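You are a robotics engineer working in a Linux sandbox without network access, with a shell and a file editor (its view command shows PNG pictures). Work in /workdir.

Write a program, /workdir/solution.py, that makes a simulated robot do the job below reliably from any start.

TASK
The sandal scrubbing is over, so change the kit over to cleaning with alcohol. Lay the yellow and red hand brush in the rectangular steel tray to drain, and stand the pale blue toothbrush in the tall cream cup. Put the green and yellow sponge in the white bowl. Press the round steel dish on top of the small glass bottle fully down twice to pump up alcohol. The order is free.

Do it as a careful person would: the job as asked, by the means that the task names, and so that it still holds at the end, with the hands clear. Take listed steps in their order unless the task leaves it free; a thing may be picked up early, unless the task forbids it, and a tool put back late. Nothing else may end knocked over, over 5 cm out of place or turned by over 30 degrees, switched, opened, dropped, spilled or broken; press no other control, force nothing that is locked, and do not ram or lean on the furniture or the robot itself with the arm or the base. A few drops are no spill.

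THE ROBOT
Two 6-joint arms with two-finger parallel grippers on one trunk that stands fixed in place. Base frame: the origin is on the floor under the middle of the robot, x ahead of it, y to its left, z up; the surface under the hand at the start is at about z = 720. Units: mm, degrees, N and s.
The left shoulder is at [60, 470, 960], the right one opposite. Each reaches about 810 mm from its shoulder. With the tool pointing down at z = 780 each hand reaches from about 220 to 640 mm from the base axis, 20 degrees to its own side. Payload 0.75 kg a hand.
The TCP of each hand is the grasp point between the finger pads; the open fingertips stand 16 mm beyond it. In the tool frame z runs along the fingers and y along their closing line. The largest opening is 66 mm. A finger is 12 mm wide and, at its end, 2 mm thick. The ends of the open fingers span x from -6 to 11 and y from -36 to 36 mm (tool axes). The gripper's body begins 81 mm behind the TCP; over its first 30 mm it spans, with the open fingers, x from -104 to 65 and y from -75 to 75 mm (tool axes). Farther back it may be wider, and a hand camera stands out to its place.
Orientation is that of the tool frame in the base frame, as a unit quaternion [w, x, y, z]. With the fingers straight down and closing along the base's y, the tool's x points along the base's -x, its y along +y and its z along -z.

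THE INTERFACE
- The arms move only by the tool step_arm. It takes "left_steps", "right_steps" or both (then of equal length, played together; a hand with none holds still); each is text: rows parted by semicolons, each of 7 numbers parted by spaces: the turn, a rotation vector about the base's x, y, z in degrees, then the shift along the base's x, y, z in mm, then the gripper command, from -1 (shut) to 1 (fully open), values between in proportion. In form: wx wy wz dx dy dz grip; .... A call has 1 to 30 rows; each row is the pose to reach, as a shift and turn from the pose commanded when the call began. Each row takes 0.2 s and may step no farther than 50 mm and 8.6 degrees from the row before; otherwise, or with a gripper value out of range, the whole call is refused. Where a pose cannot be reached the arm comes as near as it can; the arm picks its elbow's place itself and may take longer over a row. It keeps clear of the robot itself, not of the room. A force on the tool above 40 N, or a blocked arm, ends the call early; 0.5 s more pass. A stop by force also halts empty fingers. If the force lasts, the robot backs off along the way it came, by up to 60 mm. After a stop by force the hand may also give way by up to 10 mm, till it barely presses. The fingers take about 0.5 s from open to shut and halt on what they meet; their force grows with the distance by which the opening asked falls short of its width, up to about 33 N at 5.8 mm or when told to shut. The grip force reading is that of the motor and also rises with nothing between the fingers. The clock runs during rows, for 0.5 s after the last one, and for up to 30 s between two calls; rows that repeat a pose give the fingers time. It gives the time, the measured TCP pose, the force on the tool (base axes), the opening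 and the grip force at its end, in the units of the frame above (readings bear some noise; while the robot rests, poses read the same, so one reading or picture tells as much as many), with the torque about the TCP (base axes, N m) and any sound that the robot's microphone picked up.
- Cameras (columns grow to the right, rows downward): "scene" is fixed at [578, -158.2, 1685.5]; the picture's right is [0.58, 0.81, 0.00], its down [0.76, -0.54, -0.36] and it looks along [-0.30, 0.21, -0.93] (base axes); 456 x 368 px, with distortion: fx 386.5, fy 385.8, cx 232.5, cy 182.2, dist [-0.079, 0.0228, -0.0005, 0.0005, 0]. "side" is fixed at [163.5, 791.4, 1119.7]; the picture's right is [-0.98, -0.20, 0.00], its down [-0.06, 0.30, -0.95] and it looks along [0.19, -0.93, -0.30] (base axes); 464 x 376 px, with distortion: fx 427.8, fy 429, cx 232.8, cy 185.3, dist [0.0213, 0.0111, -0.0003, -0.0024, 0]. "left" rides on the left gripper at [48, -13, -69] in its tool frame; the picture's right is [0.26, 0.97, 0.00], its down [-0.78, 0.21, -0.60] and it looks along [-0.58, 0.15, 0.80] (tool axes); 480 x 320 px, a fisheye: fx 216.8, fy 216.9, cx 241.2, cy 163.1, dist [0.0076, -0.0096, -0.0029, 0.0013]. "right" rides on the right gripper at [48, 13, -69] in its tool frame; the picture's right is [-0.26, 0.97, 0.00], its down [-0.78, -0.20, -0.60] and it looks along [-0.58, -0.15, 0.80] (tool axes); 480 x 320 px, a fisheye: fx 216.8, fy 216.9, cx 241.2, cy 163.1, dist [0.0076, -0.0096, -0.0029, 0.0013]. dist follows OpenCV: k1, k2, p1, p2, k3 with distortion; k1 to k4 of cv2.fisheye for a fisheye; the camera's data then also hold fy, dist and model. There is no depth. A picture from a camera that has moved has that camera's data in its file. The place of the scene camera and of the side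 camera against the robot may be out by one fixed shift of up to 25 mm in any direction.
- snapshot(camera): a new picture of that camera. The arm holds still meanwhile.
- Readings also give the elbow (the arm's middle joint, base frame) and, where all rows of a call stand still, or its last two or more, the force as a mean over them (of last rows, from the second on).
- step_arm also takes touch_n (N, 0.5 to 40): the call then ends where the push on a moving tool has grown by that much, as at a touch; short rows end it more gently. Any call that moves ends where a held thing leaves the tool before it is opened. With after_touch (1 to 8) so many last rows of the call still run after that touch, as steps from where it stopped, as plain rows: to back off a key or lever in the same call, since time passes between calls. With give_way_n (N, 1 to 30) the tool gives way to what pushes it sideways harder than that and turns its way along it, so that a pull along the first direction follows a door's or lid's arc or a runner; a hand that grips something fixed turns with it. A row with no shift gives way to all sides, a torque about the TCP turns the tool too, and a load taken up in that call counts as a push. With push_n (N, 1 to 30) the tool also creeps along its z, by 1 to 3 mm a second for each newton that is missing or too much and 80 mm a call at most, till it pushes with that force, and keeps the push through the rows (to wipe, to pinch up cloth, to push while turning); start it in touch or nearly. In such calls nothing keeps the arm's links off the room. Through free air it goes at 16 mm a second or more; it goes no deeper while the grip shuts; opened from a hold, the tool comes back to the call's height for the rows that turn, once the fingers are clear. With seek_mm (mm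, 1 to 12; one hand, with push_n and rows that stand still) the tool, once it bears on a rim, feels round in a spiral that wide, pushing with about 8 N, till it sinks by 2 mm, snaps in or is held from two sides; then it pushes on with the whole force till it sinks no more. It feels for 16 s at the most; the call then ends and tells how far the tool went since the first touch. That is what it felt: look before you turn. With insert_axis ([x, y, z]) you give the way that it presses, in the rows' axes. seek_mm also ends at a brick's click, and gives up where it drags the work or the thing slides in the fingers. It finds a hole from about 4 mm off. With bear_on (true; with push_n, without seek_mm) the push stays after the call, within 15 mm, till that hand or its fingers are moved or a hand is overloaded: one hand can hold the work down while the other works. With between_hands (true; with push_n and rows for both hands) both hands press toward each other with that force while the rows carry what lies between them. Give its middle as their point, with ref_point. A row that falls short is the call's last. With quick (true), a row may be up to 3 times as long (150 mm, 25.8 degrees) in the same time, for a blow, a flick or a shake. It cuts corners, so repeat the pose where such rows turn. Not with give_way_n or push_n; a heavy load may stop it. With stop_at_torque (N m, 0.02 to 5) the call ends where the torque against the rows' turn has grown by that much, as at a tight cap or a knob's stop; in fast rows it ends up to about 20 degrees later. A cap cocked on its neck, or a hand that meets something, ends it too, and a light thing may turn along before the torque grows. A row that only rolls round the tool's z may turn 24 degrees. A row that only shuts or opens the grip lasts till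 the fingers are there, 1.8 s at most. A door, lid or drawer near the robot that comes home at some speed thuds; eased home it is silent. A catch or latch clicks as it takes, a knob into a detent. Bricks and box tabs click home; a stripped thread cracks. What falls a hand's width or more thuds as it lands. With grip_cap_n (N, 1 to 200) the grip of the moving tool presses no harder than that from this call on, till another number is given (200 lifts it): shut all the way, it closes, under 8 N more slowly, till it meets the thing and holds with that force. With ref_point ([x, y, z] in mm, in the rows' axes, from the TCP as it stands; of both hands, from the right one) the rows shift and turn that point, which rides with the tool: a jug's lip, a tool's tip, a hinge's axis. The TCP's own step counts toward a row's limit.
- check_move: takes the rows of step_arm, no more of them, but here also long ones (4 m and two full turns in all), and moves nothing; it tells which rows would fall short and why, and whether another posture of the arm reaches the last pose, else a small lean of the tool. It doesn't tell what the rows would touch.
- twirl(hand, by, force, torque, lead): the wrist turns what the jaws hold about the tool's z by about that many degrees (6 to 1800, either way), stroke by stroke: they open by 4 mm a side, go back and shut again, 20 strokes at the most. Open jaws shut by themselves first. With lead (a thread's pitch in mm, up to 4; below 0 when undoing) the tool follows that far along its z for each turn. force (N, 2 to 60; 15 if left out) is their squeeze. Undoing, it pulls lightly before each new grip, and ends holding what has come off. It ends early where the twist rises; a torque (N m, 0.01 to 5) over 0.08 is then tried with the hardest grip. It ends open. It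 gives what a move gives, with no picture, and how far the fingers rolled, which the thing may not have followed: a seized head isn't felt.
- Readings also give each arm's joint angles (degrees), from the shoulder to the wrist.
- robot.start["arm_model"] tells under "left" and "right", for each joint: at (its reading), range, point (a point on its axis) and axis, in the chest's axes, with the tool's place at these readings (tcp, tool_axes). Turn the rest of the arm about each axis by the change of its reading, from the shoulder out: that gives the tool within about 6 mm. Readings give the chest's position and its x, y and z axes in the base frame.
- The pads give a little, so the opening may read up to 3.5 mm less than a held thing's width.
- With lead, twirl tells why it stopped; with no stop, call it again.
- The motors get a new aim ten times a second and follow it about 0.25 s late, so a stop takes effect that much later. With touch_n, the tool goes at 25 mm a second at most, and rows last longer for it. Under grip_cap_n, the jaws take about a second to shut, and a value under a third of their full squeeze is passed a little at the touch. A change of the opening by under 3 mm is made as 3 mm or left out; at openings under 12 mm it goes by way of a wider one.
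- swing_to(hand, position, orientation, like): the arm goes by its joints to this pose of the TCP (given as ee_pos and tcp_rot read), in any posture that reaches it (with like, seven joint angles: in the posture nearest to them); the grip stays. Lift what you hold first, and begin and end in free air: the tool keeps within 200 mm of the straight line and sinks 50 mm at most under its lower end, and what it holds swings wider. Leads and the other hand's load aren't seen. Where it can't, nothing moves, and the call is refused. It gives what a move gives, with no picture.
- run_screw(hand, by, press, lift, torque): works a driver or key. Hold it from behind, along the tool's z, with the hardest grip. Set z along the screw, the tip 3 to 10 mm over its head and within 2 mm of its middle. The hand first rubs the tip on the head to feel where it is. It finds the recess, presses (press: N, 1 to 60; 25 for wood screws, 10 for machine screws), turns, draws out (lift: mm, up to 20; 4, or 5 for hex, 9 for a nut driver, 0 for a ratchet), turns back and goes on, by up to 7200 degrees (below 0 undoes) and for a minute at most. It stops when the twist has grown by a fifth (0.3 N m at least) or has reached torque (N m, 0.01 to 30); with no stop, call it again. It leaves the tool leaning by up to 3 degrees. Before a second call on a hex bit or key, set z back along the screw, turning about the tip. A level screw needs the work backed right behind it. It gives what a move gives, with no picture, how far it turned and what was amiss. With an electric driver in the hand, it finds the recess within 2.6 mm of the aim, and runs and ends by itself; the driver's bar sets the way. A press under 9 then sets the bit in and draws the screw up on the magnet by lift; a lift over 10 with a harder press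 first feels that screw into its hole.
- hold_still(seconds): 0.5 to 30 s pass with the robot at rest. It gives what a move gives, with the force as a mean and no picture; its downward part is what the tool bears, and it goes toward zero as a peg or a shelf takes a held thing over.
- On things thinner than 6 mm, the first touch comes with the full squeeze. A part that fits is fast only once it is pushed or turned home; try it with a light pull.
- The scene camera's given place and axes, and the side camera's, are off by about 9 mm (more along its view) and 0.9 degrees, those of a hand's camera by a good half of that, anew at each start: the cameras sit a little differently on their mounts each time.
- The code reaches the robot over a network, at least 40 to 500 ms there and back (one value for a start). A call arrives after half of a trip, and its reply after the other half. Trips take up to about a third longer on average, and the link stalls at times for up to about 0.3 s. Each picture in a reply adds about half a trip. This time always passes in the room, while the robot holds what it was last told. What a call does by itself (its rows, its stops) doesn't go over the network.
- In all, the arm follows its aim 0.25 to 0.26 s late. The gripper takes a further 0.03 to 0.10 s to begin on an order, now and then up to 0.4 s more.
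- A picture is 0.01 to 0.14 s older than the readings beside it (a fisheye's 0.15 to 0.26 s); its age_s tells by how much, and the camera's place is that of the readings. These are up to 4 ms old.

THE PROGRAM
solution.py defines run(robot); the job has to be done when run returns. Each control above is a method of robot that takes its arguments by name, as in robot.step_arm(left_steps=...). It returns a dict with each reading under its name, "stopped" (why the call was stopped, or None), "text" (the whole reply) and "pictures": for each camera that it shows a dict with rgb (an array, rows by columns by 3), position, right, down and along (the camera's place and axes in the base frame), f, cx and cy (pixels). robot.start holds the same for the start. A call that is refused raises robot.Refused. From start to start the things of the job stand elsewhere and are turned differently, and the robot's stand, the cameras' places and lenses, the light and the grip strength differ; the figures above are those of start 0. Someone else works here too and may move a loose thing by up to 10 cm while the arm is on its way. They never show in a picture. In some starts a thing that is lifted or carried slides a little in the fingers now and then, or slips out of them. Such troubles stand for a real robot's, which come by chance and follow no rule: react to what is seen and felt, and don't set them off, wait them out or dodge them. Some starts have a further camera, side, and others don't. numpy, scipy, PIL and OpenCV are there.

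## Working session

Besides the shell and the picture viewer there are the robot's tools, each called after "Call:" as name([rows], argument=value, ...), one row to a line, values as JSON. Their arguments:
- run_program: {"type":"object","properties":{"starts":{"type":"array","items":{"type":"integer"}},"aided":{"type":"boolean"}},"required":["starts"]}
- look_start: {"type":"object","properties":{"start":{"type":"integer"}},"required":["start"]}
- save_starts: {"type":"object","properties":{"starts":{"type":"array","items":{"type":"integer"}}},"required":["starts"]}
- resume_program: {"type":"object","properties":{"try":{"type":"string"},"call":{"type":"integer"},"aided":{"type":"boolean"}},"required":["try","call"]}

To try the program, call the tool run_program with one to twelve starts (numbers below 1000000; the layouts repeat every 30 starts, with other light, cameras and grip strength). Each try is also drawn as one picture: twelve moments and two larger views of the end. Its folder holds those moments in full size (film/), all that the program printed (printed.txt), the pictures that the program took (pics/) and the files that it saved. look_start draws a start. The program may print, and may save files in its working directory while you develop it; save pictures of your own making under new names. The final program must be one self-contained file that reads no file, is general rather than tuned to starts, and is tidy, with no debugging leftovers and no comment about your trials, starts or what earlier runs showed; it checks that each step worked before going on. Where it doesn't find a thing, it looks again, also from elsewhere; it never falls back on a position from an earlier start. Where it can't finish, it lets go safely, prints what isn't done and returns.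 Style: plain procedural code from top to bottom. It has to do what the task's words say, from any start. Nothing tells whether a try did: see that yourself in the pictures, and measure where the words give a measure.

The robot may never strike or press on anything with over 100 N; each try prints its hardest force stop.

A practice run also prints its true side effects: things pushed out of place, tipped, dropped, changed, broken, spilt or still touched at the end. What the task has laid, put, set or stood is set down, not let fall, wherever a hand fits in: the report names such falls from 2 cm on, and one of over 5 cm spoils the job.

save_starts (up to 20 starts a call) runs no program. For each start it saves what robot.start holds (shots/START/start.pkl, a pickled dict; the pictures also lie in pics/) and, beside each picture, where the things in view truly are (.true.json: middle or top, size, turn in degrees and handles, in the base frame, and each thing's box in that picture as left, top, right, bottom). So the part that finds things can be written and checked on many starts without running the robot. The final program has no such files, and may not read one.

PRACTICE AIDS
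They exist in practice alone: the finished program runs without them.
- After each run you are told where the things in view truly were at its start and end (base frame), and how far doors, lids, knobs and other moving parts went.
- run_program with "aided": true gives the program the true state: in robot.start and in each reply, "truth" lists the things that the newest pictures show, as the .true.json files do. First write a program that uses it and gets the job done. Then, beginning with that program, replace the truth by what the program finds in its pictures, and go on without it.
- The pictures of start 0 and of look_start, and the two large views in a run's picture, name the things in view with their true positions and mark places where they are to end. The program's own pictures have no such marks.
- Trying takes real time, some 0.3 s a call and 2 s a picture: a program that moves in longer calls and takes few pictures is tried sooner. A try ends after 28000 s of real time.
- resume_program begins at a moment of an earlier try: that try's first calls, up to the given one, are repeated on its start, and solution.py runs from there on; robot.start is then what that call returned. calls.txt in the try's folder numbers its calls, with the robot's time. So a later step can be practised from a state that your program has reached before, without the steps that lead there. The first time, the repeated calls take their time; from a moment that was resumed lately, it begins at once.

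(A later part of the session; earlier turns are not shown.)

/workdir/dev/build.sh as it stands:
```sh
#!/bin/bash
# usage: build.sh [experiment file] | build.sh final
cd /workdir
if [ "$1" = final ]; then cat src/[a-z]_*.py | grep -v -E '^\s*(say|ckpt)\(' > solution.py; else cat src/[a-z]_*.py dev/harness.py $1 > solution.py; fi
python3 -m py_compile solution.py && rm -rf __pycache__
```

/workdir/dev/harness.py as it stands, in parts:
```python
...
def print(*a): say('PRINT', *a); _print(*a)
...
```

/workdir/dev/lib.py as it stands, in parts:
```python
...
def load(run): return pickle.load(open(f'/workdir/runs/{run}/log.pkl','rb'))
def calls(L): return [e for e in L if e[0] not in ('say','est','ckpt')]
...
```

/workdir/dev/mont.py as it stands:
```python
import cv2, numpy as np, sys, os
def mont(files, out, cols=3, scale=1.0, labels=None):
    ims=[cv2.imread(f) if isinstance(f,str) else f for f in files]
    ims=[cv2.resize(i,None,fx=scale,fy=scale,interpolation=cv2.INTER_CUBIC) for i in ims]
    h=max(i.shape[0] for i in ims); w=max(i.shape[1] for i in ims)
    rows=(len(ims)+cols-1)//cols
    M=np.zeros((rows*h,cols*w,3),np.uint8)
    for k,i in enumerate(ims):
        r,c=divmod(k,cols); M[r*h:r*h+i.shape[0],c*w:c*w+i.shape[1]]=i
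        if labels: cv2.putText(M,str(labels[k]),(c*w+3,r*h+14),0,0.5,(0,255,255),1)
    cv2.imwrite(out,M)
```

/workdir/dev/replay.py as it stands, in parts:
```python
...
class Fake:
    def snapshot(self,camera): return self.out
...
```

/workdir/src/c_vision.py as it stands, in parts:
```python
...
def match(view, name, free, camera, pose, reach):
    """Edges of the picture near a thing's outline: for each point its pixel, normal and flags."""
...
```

View /workdir/view/a.png

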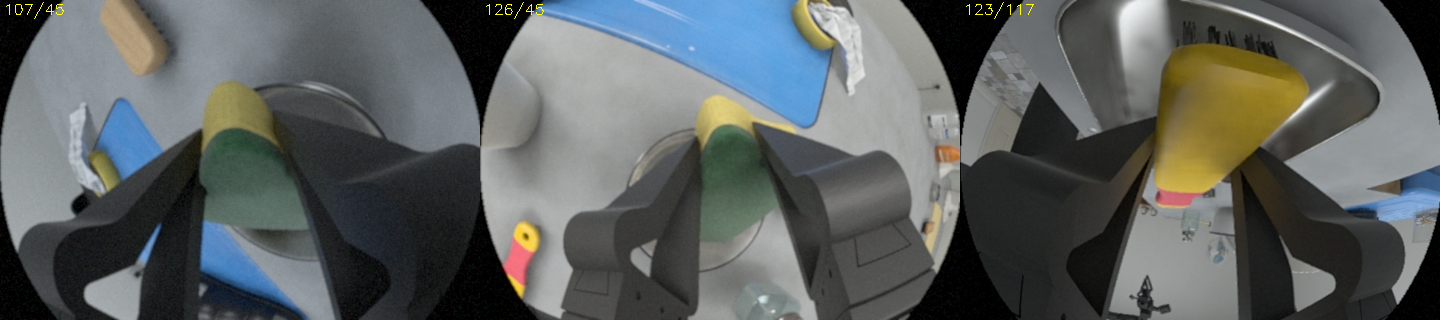

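```bash
cd /workdir; python3 - <<'E'
import pickle,glob,re,numpy as np
np.set_printoptions(linewidth=220,precision=1,suppress=True)
rows=[]
for run in sorted(glob.glob('runs/02[5-9]*')+glob.glob('runs/03[37]*')):
    try: L=pickle.load(open(run+'/log.pkl','rb'))
    except Exception: continue
    cur=[]
    for e in L:
        if e[0]!='say': continue
        m=re.match(r'\[\d+\] (\d+) tip \[(.*?)\] F \[(.*?)\]',e[1])
        if m: cur.append((int(m[1]),float(m[2].split()[2]),float(m[3].split()[2])))
        elif 'sunk' in e[1] and cur:
            a=np.array(cur); cur=[]
            print(run[5:].ljust(14),' '.join('%5.1f'%z for z in a[:,1]-a[0,1]),' | Fend %.0f'%a[-1,2])
E
```

```text
028_start38      0.0  -1.2  -2.8  -3.8  -4.3  -5.5  -5.9  -6.5  -6.1  | Fend 38
028_start38      0.0  -1.8  -2.9  -4.3  -5.4  -6.1  -6.4  -6.8  -3.5  | Fend 39
028_start39      0.0  -2.6  -3.3  -4.3  -5.5  -5.8  -5.9  | Fend 31
028_start39      0.0  -1.3  -3.8  -4.3  -5.3  -6.1  -6.2  -4.2  | Fend 38
028_start45      0.0  -2.6  -4.6  -5.7  -6.0  -6.1  | Fend 31
028_start45      0.0  -2.1  -4.7  -5.9  -6.2  -6.2  | Fend 26
028_start46      0.0  -1.2  -2.4  -3.7  -4.2  -4.9  -5.8  -6.2  -2.8  | Fend 40
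028_start46      0.0  -1.6  -3.0  -3.5  -4.1  -4.9  -5.6  -5.8  -2.7  | Fend 39
028_start47      0.0  -1.8  -3.3  -4.7  -5.2  -5.3  -2.8  | Fend 38
028_start47      0.0  -2.0  -3.4  -4.6  -5.6  -5.7  -5.8  | Fend 36
028_start49      0.0  -2.5  -4.4  -5.9  -6.4  -6.4  | Fend 30
028_start49      0.0  -2.1  -4.0  -5.8  -6.3  -6.5  -6.6  | Fend 33
029_start60      0.0  -2.2  -3.8  -4.3  -5.5  -6.2  -6.3  -2.8  | Fend 41
029_start60      0.0  -1.5  -2.9  -4.4  -4.8  -5.5  -6.2  -6.5  -3.4  | Fend 39
029_start61      0.0  -0.9  -2.4  -3.3  -4.0  -5.2  -5.8  -6.0  -6.2  | Fend 38
029_start61      0.0  -1.0  -2.6  -3.8  -5.1  -5.8  -6.1  -6.3  | Fend 35
029_start62      0.0  -0.6  -2.8  -3.8  -4.8  -5.7  -6.2  -6.5  -3.3  | Fend 38
029_start62      0.0  -1.3  -2.7  -4.1  -4.7  -5.9  -6.3  -6.6  -6.7  | Fend 34
029_start63      0.0  -1.4  -3.6  -4.6  -5.3  -6.5  -6.6  -6.5  | Fend 39
029_start63      0.0  -2.6  -4.4  -5.2  -6.6  -6.8  -6.9  | Fend 38
029_start64      0.0  -2.0  -5.0  -5.4  -5.5  | Fend 32
029_start64      0.0  -2.1  -4.7  -5.6  -5.7  -5.6  | Fend 32
029_start65      0.0  -1.2  -2.8  -3.5  -4.4  -5.3  -6.3  -6.5  -6.6  | Fend 40
029_start65      0.0  -1.5  -3.4  -4.2  -5.1  -6.0  -6.5  -3.1  | Fend 39
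029_start66      0.0  -1.8  -4.0  -4.9  -5.8  -6.0  -3.0  | Fend 36
029_start66      0.0  -2.4  -4.2  -5.2  -5.9  -6.1  -3.3  | Fend 38
029_start67      0.0  -1.2  -3.9  -5.4  -6.1  -6.2  -6.3  | Fend 33
029_start67      0.0  -2.2  -3.5  -4.6  -4.9  -5.1  | Fend 29
029_start68      0.0  -1.7  -3.9  -4.8  -5.8  -5.9  -6.0  | Fend 31
029_start68      0.0  -1.9  -3.8  -5.4  -6.1  -6.3  -6.3  | Fend 35
029_start69      0.0  -2.3  -3.3  -4.3  -5.8  -5.9  -5.9  | Fend 36
029_start69      0.0  -2.4  -4.1  -5.4  -6.1  -6.4  -6.5  | Fend 35
029_start70      0.0  -2.2  -3.2  -3.8  -4.5  -5.5  -6.0  -6.2  -3.4  | Fend 40
029_start70      0.0  -1.5  -3.2  -3.9  -5.0  -6.4  -6.6  -3.6  | Fend 37
029_start71      0.0  -2.3  -4.0  -5.3  -5.9  -5.9  -6.0  | Fend 37
029_start71      0.0  -2.0  -3.9  -4.9  -6.0  -6.1  -6.2  | Fend 33
033_start18      0.0  -1.7  -3.9  -5.2  -6.2  -6.3  -6.3  | Fend 34
033_start18      0.0  -1.8  -3.8  -5.0  -6.0  -6.5  -6.5  | Fend 32
033_start33      0.0  -2.0  -3.9  -5.2  -6.4  -6.8  -6.9  | Fend 33
033_start33      0.0  -1.8  -4.2  -5.6  -6.6  -6.9  -7.1  | Fend 38
033_start43      0.0  -1.3  -3.2  -4.2  -5.1  -6.3  -6.4  -6.4  | Fend 33
033_start43      0.0  -1.6  -3.0  -4.3  -5.2  -6.3  -6.4  -6.3  | Fend 34
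033_start63      0.0  -0.9  -3.0  -4.3  -5.4  -6.6  -7.0  -7.1  | Fend 37
033_start63      0.0  -1.9  -4.6  -5.1  -6.1  -7.3  -7.6  -7.7  | Fend 37
033_start65      0.0  -1.2  -2.3  -3.6  -4.2  -5.4  -5.7  -6.5  -6.6  -3.1  | Fend 8
033_start65      0.0  -1.2  -3.0  -3.6  -4.7  -5.6  -6.2  -6.6  -3.3  | Fend 39
033_start69      0.0  -1.5  -3.3  -3.8  -4.8  -5.9  -6.0  -5.9  | Fend 36
033_start69      0.0  -1.4  -3.1  -4.0  -4.7  -6.1  -6.1  -6.1  | Fend 37
033_start72      0.0  -1.2  -3.5  -4.1  -5.7  -6.0  -6.1  | Fend 34
033_start72      0.0  -2.1  -3.9  -5.1  -6.2  -6.7  -6.7  | Fend 34
033_start73      0.0  -1.9  -3.4  -4.1  -5.2  -6.2  -7.0  -7.0  -3.4  | Fend 38
033_start73      0.0  -2.8  -4.5  -5.4  -6.2  -7.4  -8.3  -8.5  -8.6  | Fend 35
033_start74      0.0  -1.7  -3.4  -4.0  -5.3  -6.0  -6.1  -6.1  | Fend 38
033_start74      0.0  -1.6  -3.5  -4.4  -5.0  -5.8  -5.9  -5.9  | Fend 36
033_start75      0.0  -2.0  -4.0  -5.4  -6.5  -6.5  -6.5  | Fend 31
033_start75      0.0  -2.1  -4.2  -5.1  -5.9  -6.6  -7.0  -7.1  | Fend 34
033_start76      0.0  -2.8  -3.9  -4.9  -6.0  -6.1  -6.3  | Fend 35
033_start76      0.0  -1.8  -3.3  -4.3  -5.5  -6.0  -6.1  -6.1  | Fend 30
033_start79      0.0  -2.5  -4.9  -5.8  -6.7  -7.5  -7.7  -7.9  | Fend 33
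033_start79      0.0  -1.6  -3.4  -4.5  -5.7  -6.3  -6.4  -6.5  | Fend 36
037_start106     0.0  -0.9  -2.2  -3.6  -4.3  -5.1  -6.0  -6.5  -2.4  | Fend 9
037_start106     0.0  -0.8  -2.2  -2.9  -4.0  -4.9  -5.7  -6.3  -6.4  -3.3  | Fend 40
037_start107     0.0  -1.4  -2.8  -3.2  -4.8  -5.5  -6.0  -6.1  -3.2  | Fend 39
037_start107     0.0  -1.8  -3.1  -4.3  -4.9  -5.9  -6.3  -6.4  | Fend 38
037_start108     0.0  -1.7  -4.0  -4.7  -5.7  -5.7  -5.7  | Fend 38
037_start108     0.0  -2.2  -3.6  -4.2  -5.3  -5.7  -5.8  | Fend 32
037_start109     0.0  -2.0  -4.2  -5.3  -6.6  -7.1  -7.4  -4.6  | Fend 38
037_start109     0.0  -1.6  -4.0  -4.9  -6.1  -6.4  -6.5  | Fend 32
037_start120     0.0  -1.4  -3.2  -3.7  -5.0  -6.0  -6.9  -7.2  -3.7  | Fend 37
037_start120     0.0  -1.1  -2.7  -4.0  -4.5  -5.6  -6.3  -6.7  -3.3  | Fend 39
037_start121     0.0  -2.7  -4.7  -5.9  -6.6  -7.3  -8.2  -8.6  -8.5  | Fend 34
037_start121     0.0  -1.6  -3.8  -5.5  -6.5  -6.7  -6.8  | Fend 37
037_start122     0.0  -1.1  -3.5  -4.9  -6.0  -6.7  -6.9  -7.1  | Fend 31
037_start122     0.0  -1.4  -3.4  -4.3  -5.3  -6.4  -6.5  -6.7  | Fend 33
037_start123     0.0  -3.9  -5.1  -6.3  -7.2  -8.6  -8.8  -9.1  | Fend 36
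037_start123     0.0  -2.2  -4.4  -5.2  -6.5  -7.2  -7.3  -7.5  | Fend 38
037_start124     0.0  -1.4  -3.3  -3.8  -4.9  -5.7  -5.7  -5.8  | Fend 38
037_start124     0.0  -1.3  -3.6  -5.2  -5.7  -6.1  -6.0  | Fend 34
037_start125     0.0  -2.6  -3.6  -4.5  -5.0  -6.3  -6.6  -6.1  | Fend 40
037_start125     0.0  -1.8  -3.8  -4.4  -5.0  -5.7  -6.5  -7.2  -7.4  -4.3  | Fend 39
037_start126     0.0  -1.6  -2.9  -4.2  -5.1  -6.2  -6.2  -6.3  | Fend 38
037_start126     0.0  -2.6  -3.5  -4.4  -5.7  -6.4  -6.5  -2.8  | Fend 38
037_start127     0.0  -1.1  -2.9  -4.2  -4.7  -5.9  -6.4  -6.5  | Fend 36
037_start127     0.0  -0.9  -3.1  -4.3  -4.8  -5.9  -6.5  -6.7  -6.8  | Fend 37
```

```bash
cd /workdir; dev/build.sh final; grep -n -E "say\(|ckpt|truth|pickle|open\(|import " solution.py; awk 'length>120' solution.py | wc -l; md5sum solution.py; cp solution.py dev/final_v1.py
```

```text
6:from itertools import product
8:import cv2
9:import numpy as np
10:from scipy.ndimage import map_coordinates
11:from scipy.spatial.distance import cdist
12:from scipy.spatial.transform import Rotation
0
cbc0e5c3aade3dc6a8b0cae4903fdc20  solution.py
```

Call:
run_program(starts=[20,21,22,23,24,25,26,27,28,29], aided=false)

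```text
start 20: the program ran to its end; ended at 371 s after 165 calls; force stops 2, the hardest at 45 N; side effects: none; picture: runs/038_start20/film.png
truly, at the start (base frame, mm): yellow hand brush middle [340.0, 180.0, 732.0], turned 0.0 degrees; steel dish for used swabs middle [308.0, 328.0, 729.0], turned -73.0 degrees; pale blue toothbrush middle [363.0, 123.0, 727.0], turned -176.0 degrees; cream brush cup middle [454.0, 266.0, 768.0], turned 89.0 degrees; sponge middle [366.0, 15.0, 736.0]; white bowl middle [501.0, -22.0, 750.0], turned -175.0 degrees; steel pump dish middle [380.0, -240.0, 815.0], slid to -0.0 (shut 0.0, open 6.0); steel pump collar middle [380.0, -240.0, 768.0], turned -90.0 degrees; glass pump bottle middle [380.0, -240.0, 760.0], turned -90.0 degrees; nail brush middle [520.0, -250.0, 737.0], turned -90.0 degrees
truly, at the end (base frame, mm): yellow hand brush middle [302.0, 351.0, 738.0], turned -74.0 degrees; steel dish for used swabs middle [308.0, 328.0, 729.0], turned -73.0 degrees; pale blue toothbrush middle [470.0, 276.0, 802.0], turned 32.0 degrees; cream brush cup middle [454.0, 266.0, 768.0], turned 89.0 degrees; sponge middle [503.0, -14.0, 769.0]; white bowl middle [501.0, -22.0, 750.0], turned -175.0 degrees; steel pump dish middle [380.0, -240.0, 815.0], slid to -0.0 (shut 0.0, open 6.0); steel pump collar middle [380.0, -240.0, 768.0], turned -90.0 degrees; glass pump bottle middle [380.0, -240.0, 760.0], turned -90.0 degrees; nail brush middle [520.0, -250.0, 737.0], turned -90.0 degrees
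truly, parts that move: steel pump dish slides from 0 (shut) to 6 (open) mm: -0 at the start, -0 to 6 on the way, -0 at the end

start 21: the program ran to its end; ended at 289 s after 177 calls; force stops 0; side effects: none; picture: runs/038_start21/film.png
truly, at the start (base frame, mm): yellow hand brush middle [386.0, 43.0, 732.0], turned 179.0 degrees; steel dish for used swabs middle [306.0, 199.0, 729.0], turned -167.0 degrees; pale blue toothbrush middle [350.0, 0.0, 727.0], turned 0.0 degrees; cream brush cup middle [480.0, 223.0, 768.0], turned 19.0 degrees; sponge middle [309.0, -210.0, 736.0]; white bowl middle [459.0, -121.0, 750.0], turned 35.0 degrees; steel pump dish middle [380.0, -340.0, 815.0], slid to -0.0 (shut 0.0, open 6.0); steel pump collar middle [380.0, -340.0, 768.0], turned -90.0 degrees; glass pump bottle middle [380.0, -340.0, 760.0], turned -90.0 degrees; nail brush middle [520.0, -350.0, 737.0], turned -90.0 degrees
truly, at the end (base frame, mm): yellow hand brush middle [284.0, 187.0, 738.0], turned 28.0 degrees; steel dish for used swabs middle [306.0, 199.0, 729.0], turned -167.0 degrees; pale blue toothbrush middle [498.0, 228.0, 802.0], turned 13.0 degrees; cream brush cup middle [480.0, 223.0, 768.0], turned 19.0 degrees; sponge middle [467.0, -121.0, 769.0]; white bowl middle [459.0, -121.0, 750.0], turned 35.0 degrees; steel pump dish middle [380.0, -340.0, 815.0], slid to -0.0 (shut 0.0, open 6.0); steel pump collar middle [380.0, -340.0, 768.0], turned -90.0 degrees; glass pump bottle middle [380.0, -340.0, 760.0], turned -90.0 degrees; nail brush middle [520.0, -350.0, 737.0], turned -90.0 degrees
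truly, parts that move: steel pump dish slides from 0 (shut) to 6 (open) mm: -0 at the start, -0 to 6 on the way, -0 at the end
the bowl is not where it was

start 22: the program ran to its end; ended at 374 s after 180 calls; force stops 1, the hardest at 40 N; side effects: none; picture: runs/038_start22/film.png
truly, at the start (base frame, mm): yellow hand brush middle [410.0, 89.0, 732.0], turned 146.0 degrees; steel dish for used swabs middle [291.0, 230.0, 729.0], turned 6.0 degrees; pale blue toothbrush middle [386.0, -8.0, 727.0], turned 174.0 degrees; cream brush cup middle [454.0, 241.0, 768.0], turned 69.0 degrees; sponge middle [319.0, -194.0, 736.0]; white bowl middle [479.0, -150.0, 750.0], turned -136.0 degrees; steel pump dish middle [380.0, -290.0, 815.0], slid to -0.0 (shut 0.0, open 6.0); steel pump collar middle [380.0, -290.0, 768.0], turned -90.0 degrees; glass pump bottle middle [380.0, -290.0, 760.0], turned -90.0 degrees
truly, at the end (base frame, mm): yellow hand brush middle [314.0, 233.0, 738.0], turned -173.0 degrees; steel dish for used swabs middle [291.0, 230.0, 729.0], turned 6.0 degrees; pale blue toothbrush middle [460.0, 258.0, 802.0], turned 72.0 degrees; cream brush cup middle [454.0, 241.0, 768.0], turned 69.0 degrees; sponge middle [478.0, -142.0, 769.0]; white bowl middle [479.0, -150.0, 750.0], turned -136.0 degrees; steel pump dish middle [380.0, -290.0, 815.0], slid to -0.0 (shut 0.0, open 6.0); steel pump collar middle [380.0, -290.0, 768.0], turned -91.0 degrees; glass pump bottle middle [380.0, -290.0, 760.0], turned -91.0 degrees; nail brush middle [520.0, -300.0, 737.0], turned -90.0 degrees
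truly, parts that move: steel pump dish slides from 0 (shut) to 6 (open) mm: -0 at the start, -0 to 6 on the way, -0 at the end
the brush is not where it was

start 23: the program ran to its end; ended at 286 s after 171 calls; force stops 0; side effects: none; picture: runs/038_start23/film.png
truly, at the start (base frame, mm): yellow hand brush middle [340.0, 130.0, 732.0], turned 0.0 degrees; steel dish for used swabs middle [394.0, 269.0, 729.0], turned 178.0 degrees; pale blue toothbrush middle [321.0, 15.0, 727.0], turned -133.0 degrees; cream brush cup middle [510.0, 79.0, 768.0], turned -114.0 degrees; sponge middle [316.0, -116.0, 736.0]; white bowl middle [494.0, -93.0, 750.0], turned 116.0 degrees; steel pump dish middle [380.0, -290.0, 815.0], slid to -0.0 (shut 0.0, open 6.0); steel pump collar middle [380.0, -290.0, 768.0], turned -90.0 degrees; glass pump bottle middle [380.0, -290.0, 760.0], turned -90.0 degrees; nail brush middle [520.0, -300.0, 737.0], turned -90.0 degrees
truly, at the end (base frame, mm): yellow hand brush middle [371.0, 270.0, 738.0], turned -1.0 degrees; steel dish for used swabs middle [394.0, 269.0, 729.0], turned 178.0 degrees; pale blue toothbrush middle [529.0, 82.0, 802.0], turned 5.0 degrees; cream brush cup middle [510.0, 79.0, 768.0], turned -114.0 degrees; sponge middle [500.0, -90.0, 768.0]; white bowl middle [494.0, -93.0, 750.0], turned 116.0 degrees; steel pump dish middle [380.0, -290.0, 815.0], slid to -0.0 (shut 0.0, open 6.0); steel pump collar middle [380.0, -290.0, 768.0], turned -90.0 degrees; glass pump bottle middle [380.0, -290.0, 760.0], turned -90.0 degrees; nail brush middle [520.0, -300.0, 737.0], turned -90.0 degrees
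truly, parts that move: steel pump dish slides from 0 (shut) to 6 (open) mm: -0 at the start, -0 to 6 on the way, -0 at the end; right box flap turns from -25 (shut) to 165 (open) degrees: -0.3 at the start, -0.3 to -0.3 on the way, -0.3 at the end

start 24: the program ran to its end; ended at 326 s after 162 calls; force stops 0; side effects: none; picture: runs/038_start24/film.png
truly, at the start (base frame, mm): yellow hand brush middle [340.0, 130.0, 732.0], turned 0.0 degrees; steel dish for used swabs middle [371.0, 250.0, 729.0], turned 96.0 degrees; pale blue toothbrush middle [309.0, 13.0, 727.0], turned -43.0 degrees; cream brush cup middle [502.0, 25.0, 768.0], turned 53.0 degrees; sponge middle [341.0, -180.0, 736.0]; white bowl middle [505.0, -163.0, 750.0], turned -2.0 degrees; steel pump dish middle [380.0, -290.0, 815.0], slid to -0.0 (shut 0.0, open 6.0); steel pump collar middle [380.0, -290.0, 768.0], turned -90.0 degrees; glass pump bottle middle [380.0, -290.0, 760.0], turned -90.0 degrees
truly, at the end (base frame, mm): yellow hand brush middle [375.0, 226.0, 738.0], turned 97.0 degrees; steel dish for used swabs middle [371.0, 250.0, 729.0], turned 96.0 degrees; pale blue toothbrush middle [503.0, 43.0, 802.0], turned 79.0 degrees; cream brush cup middle [502.0, 25.0, 768.0], turned 53.0 degrees; sponge middle [511.0, -159.0, 768.0]; white bowl middle [505.0, -163.0, 750.0], turned -2.0 degrees; steel pump dish middle [380.0, -290.0, 815.0], slid to -0.0 (shut 0.0, open 6.0); steel pump collar middle [380.0, -290.0, 768.0], turned -90.0 degrees; glass pump bottle middle [380.0, -290.0, 760.0], turned -90.0 degrees; nail brush middle [520.0, -300.0, 737.0], turned -90.0 degrees
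truly, parts that move: steel pump dish slides from 0 (shut) to 6 (open) mm: -0 at the start, -0 to 6 on the way, -0 at the end

start 25: the program ran to its end; ended at 288 s after 171 calls; force stops 1, the hardest at 40 N; side effects: none; picture: runs/038_start25/film.png
truly, at the start (base frame, mm): yellow hand brush middle [360.0, 113.0, 732.0], turned 170.0 degrees; steel dish for used swabs middle [429.0, 277.0, 729.0], turned -141.0 degrees; pale blue toothbrush middle [350.0, 50.0, 727.0], turned 0.0 degrees; cream brush cup middle [498.0, 134.0, 768.0], turned 170.0 degrees; sponge middle [285.0, -67.0, 736.0]; white bowl middle [476.0, -46.0, 750.0], turned -88.0 degrees; steel pump dish middle [380.0, -290.0, 815.0], slid to -0.0 (shut 0.0, open 6.0); steel pump collar middle [380.0, -290.0, 768.0], turned -90.0 degrees; glass pump bottle middle [380.0, -290.0, 760.0], turned -90.0 degrees; nail brush middle [520.0, -300.0, 737.0], turned -90.0 degrees; black right sandal middle [716.0, 59.0, 760.0], turned 136.0 degrees
truly, at the end (base frame, mm): yellow hand brush middle [402.0, 259.0, 738.0], turned 40.0 degrees; steel dish for used swabs middle [429.0, 277.0, 729.0], turned -141.0 degrees; pale blue toothbrush middle [516.0, 138.0, 802.0], turned 4.0 degrees; cream brush cup middle [498.0, 134.0, 768.0], turned 170.0 degrees; sponge middle [482.0, -42.0, 768.0]; white bowl middle [476.0, -46.0, 750.0], turned -88.0 degrees; steel pump dish middle [380.0, -290.0, 815.0], slid to -0.0 (shut 0.0, open 6.0); steel pump collar middle [380.0, -290.0, 768.0], turned -90.0 degrees; glass pump bottle middle [380.0, -290.0, 760.0], turned -90.0 degrees; nail brush middle [520.0, -300.0, 737.0], turned -90.0 degrees
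truly, parts that move: steel pump dish slides from 0 (shut) to 6 (open) mm: -0 at the start, -0 to 6 on the way, -0 at the end; right box flap turns from -25 (shut) to 165 (open) degrees: -0.3 at the start, -0.3 to -0.3 on the way, -0.3 at the end

start 26: the program ran to its end; ended at 303 s after 169 calls; force stops 2, the hardest at 40 N; side effects: none; picture: runs/038_start26/film.png
truly, at the start (base frame, mm): yellow hand brush middle [300.0, 116.0, 732.0], turned -119.0 degrees; steel dish for used swabs middle [336.0, 277.0, 729.0], turned 28.0 degrees; pale blue toothbrush middle [309.0, -2.0, 727.0], turned 176.0 degrees; cream brush cup middle [475.0, 97.0, 768.0], turned -84.0 degrees; sponge middle [313.0, -113.0, 736.0]; white bowl middle [486.0, -124.0, 750.0], turned 98.0 degrees; steel pump dish middle [380.0, -340.0, 815.0], slid to -0.0 (shut 0.0, open 6.0); steel pump collar middle [380.0, -340.0, 768.0], turned -90.0 degrees; glass pump bottle middle [380.0, -340.0, 760.0], turned -90.0 degrees; nail brush middle [520.0, -350.0, 737.0], turned -90.0 degrees
truly, at the end (base frame, mm): yellow hand brush middle [314.0, 265.0, 738.0], turned 27.0 degrees; steel dish for used swabs middle [336.0, 277.0, 729.0], turned 28.0 degrees; pale blue toothbrush middle [495.0, 90.0, 801.0], turned -3.0 degrees; cream brush cup middle [475.0, 97.0, 768.0], turned -84.0 degrees; sponge middle [484.0, -118.0, 768.0]; white bowl middle [486.0, -124.0, 750.0], turned 98.0 degrees; steel pump dish middle [380.0, -340.0, 815.0], slid to -0.0 (shut 0.0, open 6.0); steel pump collar middle [380.0, -340.0, 768.0], turned -90.0 degrees; glass pump bottle middle [380.0, -340.0, 760.0], turned -90.0 degrees; nail brush middle [520.0, -350.0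, 737.0], turned -90.0 degrees
truly, parts that move: steel pump dish slides from 0 (shut) to 6 (open) mm: -0 at the start, -0 to 6 on the way, -0 at the end; right box flap turns from -25 (shut) to 165 (open) degrees: -0.3 at the start, -0.3 to -0.3 on the way, -0.3 at the end

start 27: the program ran to its end; ended at 303 s after 175 calls; force stops 1, the hardest at 40 N; side effects: none; picture: runs/038_start27/film.png
truly, at the start (base frame, mm): yellow hand brush middle [440.0, 114.0, 732.0], turned 179.0 degrees; steel dish for used swabs middle [296.0, 262.0, 729.0], turned -61.0 degrees; pale blue toothbrush middle [332.0, -27.0, 727.0], turned 145.0 degrees; cream brush cup middle [473.0, 213.0, 768.0], turned 130.0 degrees; sponge middle [361.0, -232.0, 736.0]; white bowl middle [507.0, -157.0, 750.0], turned 171.0 degrees; steel pump dish middle [380.0, -340.0, 815.0], slid to -0.0 (shut 0.0, open 6.0); steel pump collar middle [380.0, -340.0, 768.0], turned -90.0 degrees; glass pump bottle middle [380.0, -340.0, 760.0], turned -90.0 degrees; nail brush middle [520.0, -350.0, 737.0], turned -90.0 degrees
truly, at the end (base frame, mm): yellow hand brush middle [287.0, 281.0, 738.0], turned -61.0 degrees; steel dish for used swabs middle [296.0, 262.0, 729.0], turned -61.0 degrees; pale blue toothbrush middle [492.0, 213.0, 802.0], turned 3.0 degrees; cream brush cup middle [473.0, 213.0, 768.0], turned 129.0 degrees; sponge middle [503.0, -152.0, 768.0]; white bowl middle [507.0, -157.0, 750.0], turned 171.0 degrees; steel pump dish middle [380.0, -340.0, 815.0], slid to -0.0 (shut 0.0, open 6.0); steel pump collar middle [380.0, -340.0, 768.0], turned -90.0 degrees; glass pump bottle middle [380.0, -340.0, 760.0], turned -90.0 degrees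; nail brush middle [520.0, -350.0, 737.0], turned -90.0 degrees
truly, parts that move: steel pump dish slides from 0 (shut) to 6 (open) mm: -0 at the start, -0 to 6 on the way, -0 at the end; right box flap turns from -25 (shut) to 165 (open) degrees: -0.3 at the start, -0.3 to -0.3 on the way, -0.3 at the end

start 28: the program ran to its end; ended at 350 s after 191 calls; force stops 0; side effects: none; picture: runs/038_start28/film.png
truly, at the start (base frame, mm): yellow hand brush middle [410.0, 104.0, 732.0], turned 0.0 degrees; steel dish for used swabs middle [358.0, 192.0, 729.0], turned 175.0 degrees; pale blue toothbrush middle [368.0, 54.0, 727.0], turned 6.0 degrees; cream brush cup middle [506.0, 267.0, 768.0], turned -46.0 degrees; sponge middle [350.0, -132.0, 736.0]; white bowl middle [545.0, -124.0, 750.0], turned -4.0 degrees; steel pump dish middle [430.0, -290.0, 815.0], slid to -0.0 (shut 0.0, open 6.0); steel pump collar middle [430.0, -290.0, 768.0], turned -90.0 degrees; glass pump bottle middle [430.0, -290.0, 760.0], turned -90.0 degrees; nail brush middle [570.0, -300.0, 737.0], turned -90.0 degrees
truly, at the end (base frame, mm): yellow hand brush middle [381.0, 189.0, 738.0], turned 175.0 degrees; steel dish for used swabs middle [358.0, 192.0, 729.0], turned 175.0 degrees; pale blue toothbrush middle [524.0, 272.0, 802.0], turned 18.0 degrees; cream brush cup middle [506.0, 267.0, 768.0], turned -46.0 degrees; sponge middle [553.0, -124.0, 769.0]; white bowl middle [545.0, -124.0, 750.0], turned -4.0 degrees; steel pump dish middle [430.0, -290.0, 815.0], slid to -0.0 (shut 0.0, open 6.0); steel pump collar middle [430.0, -290.0, 768.0], turned -90.0 degrees; glass pump bottle middle [430.0, -290.0, 760.0], turned -90.0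 degrees; nail brush middle [570.0, -300.0, 737.0], turned -90.0 degrees
truly, parts that move: steel pump dish slides from 0 (shut) to 6 (open) mm: -0 at the start, -0 to 6 on the way, -0 at the end
the toothbrush slipped out of the fingers

start 29: the program ran to its end; ended at 298 s after 173 calls; force stops 0; side effects: none; picture: runs/038_start29/film.png
truly, at the start (base frame, mm): yellow hand brush middle [340.0, 130.0, 732.0], turned 0.0 degrees; steel dish for used swabs middle [392.0, 357.0, 729.0], turned -7.0 degrees; pale blue toothbrush middle [382.0, 42.0, 727.0], turned 11.0 degrees; cream brush cup middle [505.0, 224.0, 768.0], turned 14.0 degrees; sponge middle [294.0, -69.0, 736.0]; white bowl middle [486.0, -141.0, 750.0], turned 147.0 degrees; steel pump dish middle [380.0, -290.0, 815.0], slid to -0.0 (shut 0.0, open 6.0); steel pump collar middle [380.0, -290.0, 768.0], turned -90.0 degrees; glass pump bottle middle [380.0, -290.0, 760.0], turned -90.0 degrees; nail brush middle [520.0, -300.0, 737.0], turned -90.0 degrees; black right sandal middle [716.0, 60.0, 760.0], turned 136.0 degrees
truly, at the end (base frame, mm): yellow hand brush middle [416.0, 354.0, 738.0], turned 173.0 degrees; steel dish for used swabs middle [392.0, 357.0, 729.0], turned -7.0 degrees; pale blue toothbrush middle [497.0, 207.0, 802.0], turned -107.0 degrees; cream brush cup middle [505.0, 224.0, 768.0], turned 14.0 degrees; sponge middle [491.0, -136.0, 768.0]; white bowl middle [486.0, -141.0, 750.0], turned 147.0 degrees; steel pump dish middle [379.0, -291.0, 815.0], slid to -0.0 (shut 0.0, open 6.0); steel pump collar middle [379.0, -291.0, 768.0], turned -90.0 degrees; glass pump bottle middle [379.0, -291.0, 760.0], turned -90.0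 degrees; nail brush middle [520.0, -300.0, 737.0], turned -90.0 degrees
truly, parts that move: steel pump dish slides from 0 (shut) to 6 (open) mm: -0 at the start, -0 to 6 on the way, -0 at the end; right box flap turns from -25 (shut) to 165 (open) degrees: -0.3 at the start, -0.3 to -0.3 on the way, -0.3 at the end
the brush has moved
```

```bash
cd /workdir; ls runs/038_start20 runs/038_start20/film; ls runs/038_start20/pics | tail -4; sed -n 60,72p runs/038_start20/calls.txt | cut -c1-400; cat runs/038_start28/printed.txt
```

```text
runs/038_start20:
calls.txt
film
film.png
pics
printed.txt
solution.py

runs/038_start20/film:
00_0s.png
01_24s.png
02_47s.png
03_77s.png
04_96s.png
05_119s.png
06_143s.png
07_175s.png
08_207s.png
09_266s.png
10_324s.png
11_371s.png
196_left.json
196_left.png
198_left.json
198_left.png
60 136.6 s step_arm
61 137.0 s snapshot
62 141.6 s step_arm
63 143.4 s step_arm
64 145.3 s step_arm
65 147.0 s step_arm
66 148.7 s step_arm
67 150.4 s step_arm
68 152.1 s step_arm
69 153.8 s step_arm
70 155.1 s step_arm
71 157.6 s step_arm
72 159.3 s step_arm
the toothbrush slipped out of the fingers
```

View /workdir/runs/038_start28/film.png

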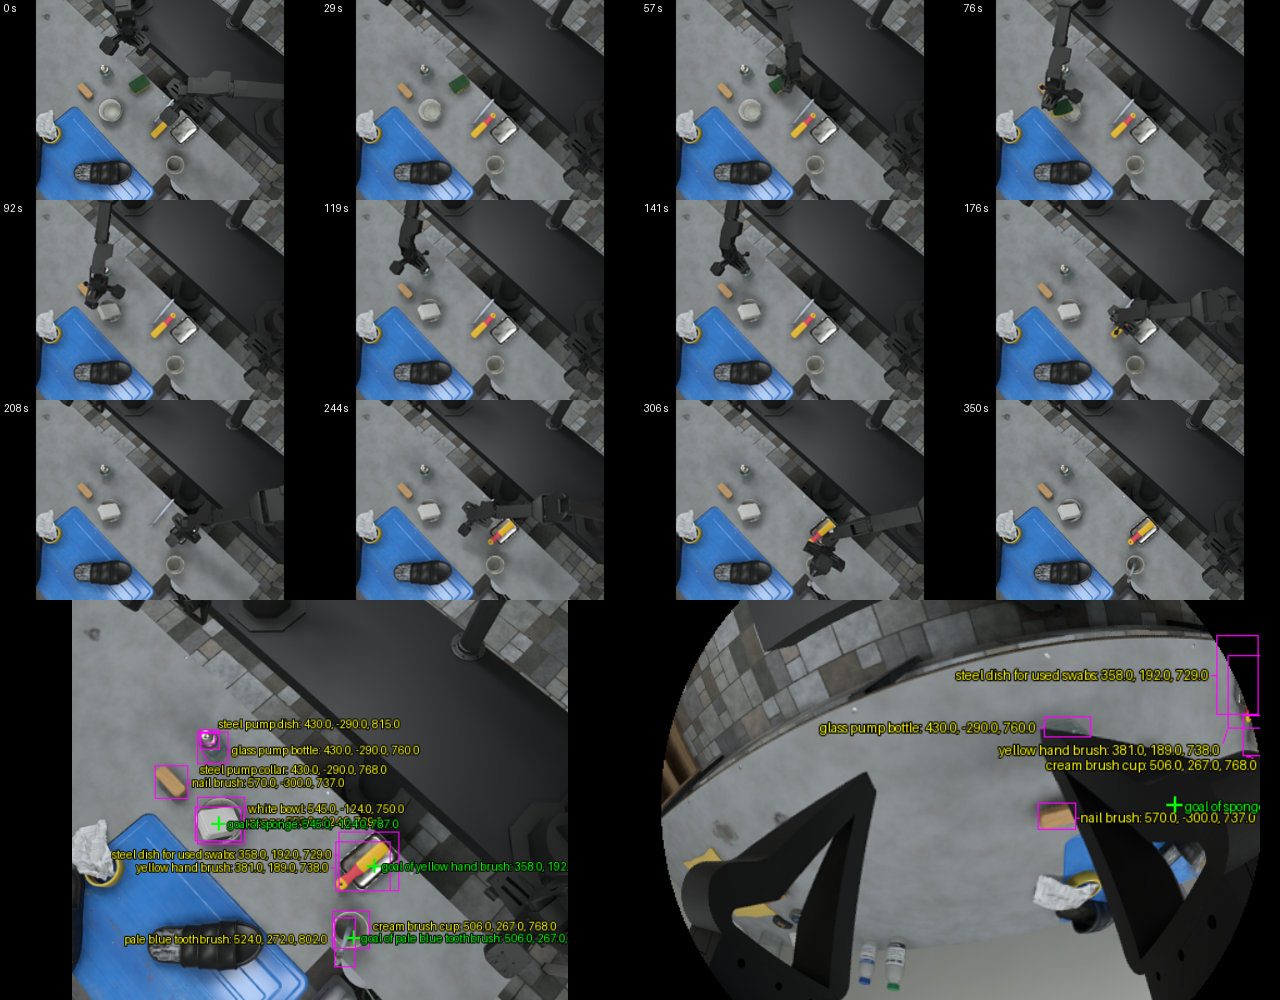

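```bash
cd /workdir; python3 - <<'E'
import sys,glob,cv2,numpy as np; sys.path.insert(0,'dev')
from mont import mont
ims=[];lab=[]
for s in range(20,30):
    f=sorted(glob.glob(f'runs/038_start{s}/film/11_*'))[0]
    im=cv2.imread(f); ims.append(cv2.resize(im,(456,368))); lab.append(str(s))
    rows=[l.split() for l in open(f'runs/038_start{s}/calls.txt') if l[0].isdigit()]
    runs=[];cur=[]
    for a,b in zip(rows,rows[1:]):
        if b[3]=='step_arm': cur.append((int(b[0]),round(float(b[1])-float(a[1]),1)))
        else:
            if len(cur)>=7: runs.append(cur)
            cur=[]
    print(s)
    for r in runs: print('   ',r[0][0],'-',r[-1][0],[d for _,d in r])
mont(ims,'view/a.png',4,0.95,lab)
E
```

```text
20
    62 - 72 [4.6, 1.8, 1.9, 1.7, 1.7, 1.7, 1.7, 1.7, 1.3, 2.5, 1.7]
    77 - 92 [4.4, 1.8, 1.8, 1.7, 1.8, 1.8, 1.7, 1.7, 1.3, 2.4, 2.1, 3.6, 2.1, 3.6, 1.7, 1.8]
21
    76 - 85 [1.6, 1.4, 1.3, 1.4, 1.4, 1.4, 1.4, 1.3, 2.4, 1.4]
    90 - 105 [1.6, 1.3, 1.4, 1.4, 1.4, 1.3, 1.4, 1.4, 2.4, 1.7, 3.0, 1.8, 6.6, 3.9, 1.4, 1.4]
22
    62 - 73 [2.1, 1.8, 1.7, 1.8, 1.8, 1.8, 1.7, 1.8, 1.9, 2.6, 2.0, 1.7]
    79 - 93 [2.2, 1.7, 1.8, 1.8, 1.7, 1.8, 1.7, 1.8, 2.8, 2.2, 3.4, 2.2, 3.9, 1.8, 1.9]
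23
    61 - 70 [1.6, 1.4, 1.4, 1.4, 1.4, 1.5, 1.4, 1.4, 2.4, 1.5]
    75 - 89 [1.6, 1.4, 1.4, 1.4, 1.5, 1.4, 1.4, 1.4, 2.4, 1.8, 3.2, 2.0, 3.5, 1.4, 1.4]
24
    61 - 69 [2.1, 1.7, 1.8, 1.7, 1.7, 1.7, 1.7, 2.7, 1.6]
    74 - 87 [2.0, 1.8, 1.7, 1.7, 1.7, 1.6, 1.8, 2.6, 2.1, 3.5, 2.3, 3.7, 1.7, 1.7]
25
    63 - 76 [1.7, 1.4, 1.5, 1.4, 1.4, 1.5, 1.5, 1.4, 1.5, 1.1, 2.2, 1.6, 1.5, 1.4]
    81 - 97 [1.7, 1.5, 1.4, 1.4, 1.5, 1.4, 1.5, 1.4, 1.5, 2.4, 1.8, 3.2, 2.1, 6.6, 4.5, 1.4, 1.5]
26
    61 - 72 [1.8, 1.4, 1.4, 1.4, 1.4, 1.4, 1.4, 1.5, 1.5, 2.2, 1.7, 1.4]
    78 - 94 [1.7, 1.5, 1.4, 1.4, 1.4, 1.4, 1.4, 1.5, 1.4, 1.2, 2.2, 1.8, 3.1, 1.8, 6.0, 1.4, 1.4]
27
    64 - 74 [1.7, 1.4, 1.5, 1.5, 1.4, 1.5, 1.5, 1.6, 2.5, 1.5, 1.5]
    79 - 95 [1.7, 1.5, 1.4, 1.5, 1.4, 1.5, 1.5, 1.6, 2.2, 1.9, 3.0, 2.0, 6.7, 3.7, 1.4, 1.5, 1.5]
28
    65 - 73 [1.9, 1.6, 1.5, 1.6, 1.6, 1.5, 2.6, 1.5, 1.6]
    77 - 91 [2.0, 1.5, 1.6, 1.6, 1.5, 1.6, 1.6, 2.5, 2.0, 3.4, 2.0, 6.7, 4.6, 1.5, 1.6]
29
    62 - 70 [1.7, 1.4, 1.5, 1.4, 1.4, 1.5, 1.4, 2.5, 1.4]
    74 - 87 [1.7, 1.4, 1.4, 1.5, 1.4, 1.4, 1.5, 2.4, 1.8, 3.3, 2.0, 3.5, 1.4, 1.4]
```

View /workdir/view/a.png

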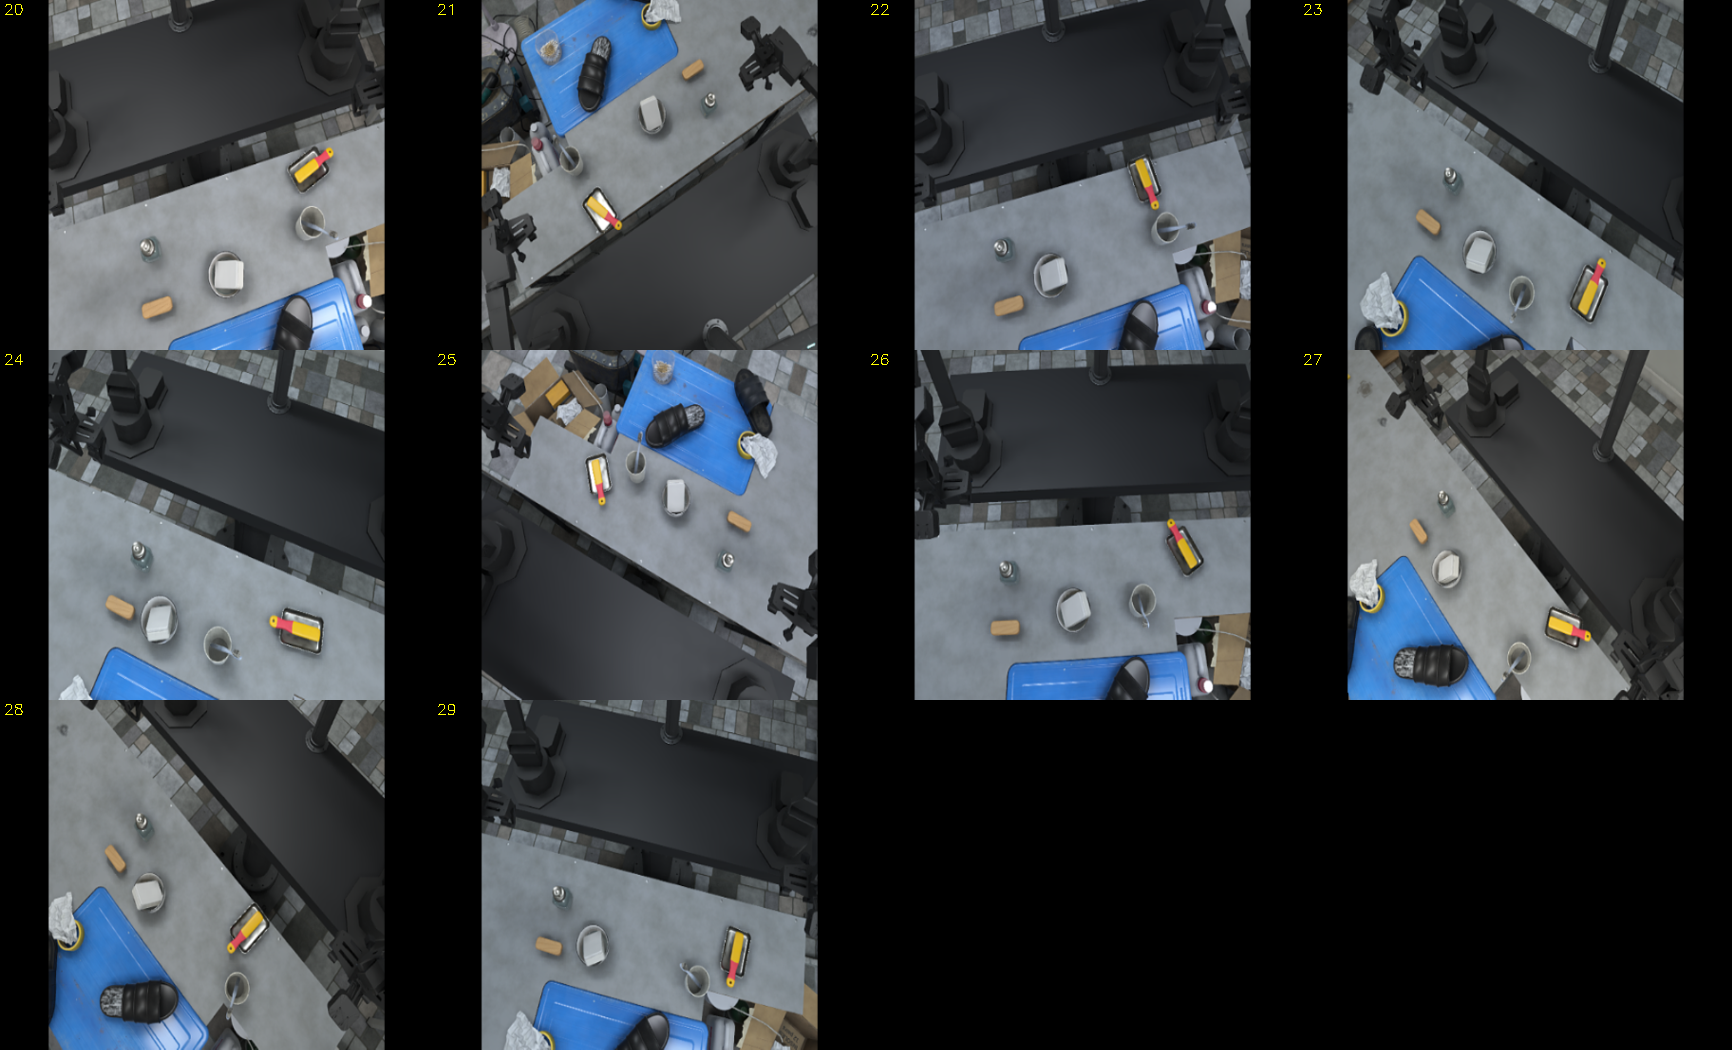

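```bash
cd /workdir; cat > solution.py <<'E'
def run(robot):
    for camera in ("right", "scene"):
        for t in robot.snapshot(camera=camera).get("truth", []):
            if "pump dish" in t["name"]:
                print(camera, {k: v for k, v in t.items() if k not in ("box", "corners", "size")})
E
```

```text
(no output)
```

Call:
resume_program(try="038_start20", call=69, aided=true)

```text
start 20: the program ran to its end; ended at 155 s after 2 calls; force stops 0; side effects: pump dish is still touched; picture: runs/039_start20/film.png
truly, at the start (base frame, mm): yellow hand brush middle [340.0, 180.0, 732.0], turned 0.0 degrees; steel dish for used swabs middle [308.0, 328.0, 729.0], turned -73.0 degrees; pale blue toothbrush middle [363.0, 123.0, 727.0], turned -176.0 degrees; cream brush cup middle [454.0, 266.0, 768.0], turned 89.0 degrees; sponge middle [366.0, 15.0, 736.0]; white bowl middle [501.0, -22.0, 750.0], turned -175.0 degrees; steel pump dish middle [380.0, -240.0, 815.0], slid to -0.0 (shut 0.0, open 6.0); steel pump collar middle [380.0, -240.0, 768.0], turned -90.0 degrees; glass pump bottle middle [380.0, -240.0, 760.0], turned -90.0 degrees; nail brush middle [520.0, -250.0, 737.0], turned -90.0 degrees
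truly, at the end (base frame, mm): yellow hand brush middle [340.0, 180.0, 732.0], turned 0.0 degrees; steel dish for used swabs middle [308.0, 328.0, 729.0], turned -73.0 degrees; pale blue toothbrush middle [363.0, 123.0, 727.0], turned -176.0 degrees; cream brush cup middle [454.0, 266.0, 768.0], turned 89.0 degrees; sponge middle [503.0, -14.0, 769.0]; white bowl middle [501.0, -22.0, 750.0], turned -175.0 degrees; steel pump dish middle [380.0, -240.0, 809.0], slid to 6.0 (shut 0.0, open 6.0); steel pump collar middle [380.0, -240.0, 768.0], turned -90.0 degrees; glass pump bottle middle [380.0, -240.0, 760.0], turned -90.0 degrees; nail brush middle [520.0, -250.0, 737.0], turned -90.0 degrees
truly, parts that move: steel pump dish slides from 0 (shut) to 6 (open) mm: -0 at the start, -0 to 6 on the way, 6 at the end
right {'name': 'steel pump dish', 'centre': [380.0, -240.0, 809.0], 'handles': [[380.0, -240.0, 813.0]], 'moves': 'slides', 'axis': [0.0, 0.0, -1.0], 'now': 6.0, 'shut_open': [0.0, 6.0]}
scene {'name': 'steel pump dish', 'centre': [380.0, -240.0, 809.0], 'handles': [[380.0, -240.0, 813.0]], 'moves': 'slides', 'axis': [0.0, 0.0, -1.0], 'now': 6.0, 'shut_open': [0.0, 6.0]}
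```

```bash
cd /workdir; printf 'def run(robot):\n    pass\n' > solution.py
```

```text
(no output)
```

Call:
resume_program(try="038_start20", call=84)

```text
start 20: the program ran to its end; ended at 184 s after 0 calls; force stops 1, the hardest at 45 N; side effects: pump dish is still touched; picture: runs/040_start20/film.png
truly, at the start (base frame, mm): yellow hand brush middle [340.0, 180.0, 732.0], turned 0.0 degrees; steel dish for used swabs middle [308.0, 328.0, 729.0], turned -73.0 degrees; pale blue toothbrush middle [363.0, 123.0, 727.0], turned -176.0 degrees; cream brush cup middle [454.0, 266.0, 768.0], turned 89.0 degrees; sponge middle [366.0, 15.0, 736.0]; white bowl middle [501.0, -22.0, 750.0], turned -175.0 degrees; steel pump dish middle [380.0, -240.0, 815.0], slid to -0.0 (shut 0.0, open 6.0); steel pump collar middle [380.0, -240.0, 768.0], turned -90.0 degrees; glass pump bottle middle [380.0, -240.0, 760.0], turned -90.0 degrees; nail brush middle [520.0, -250.0, 737.0], turned -90.0 degrees
truly, at the end (base frame, mm): yellow hand brush middle [340.0, 180.0, 732.0], turned 0.0 degrees; steel dish for used swabs middle [308.0, 328.0, 729.0], turned -73.0 degrees; pale blue toothbrush middle [363.0, 123.0, 727.0], turned -176.0 degrees; cream brush cup middle [454.0, 266.0, 768.0], turned 89.0 degrees; sponge middle [503.0, -14.0, 769.0]; white bowl middle [501.0, -22.0, 750.0], turned -175.0 degrees; steel pump dish middle [380.0, -240.0, 809.0], slid to 6.0 (shut 0.0, open 6.0); steel pump collar middle [380.0, -240.0, 768.0], turned -90.0 degrees; glass pump bottle middle [380.0, -240.0, 760.0], turned -90.0 degrees; nail brush middle [520.0, -250.0, 737.0], turned -90.0 degrees
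truly, parts that move: steel pump dish slides from 0 (shut) to 6 (open) mm: -0 at the start, -0 to 6 on the way, 6 at the end
```

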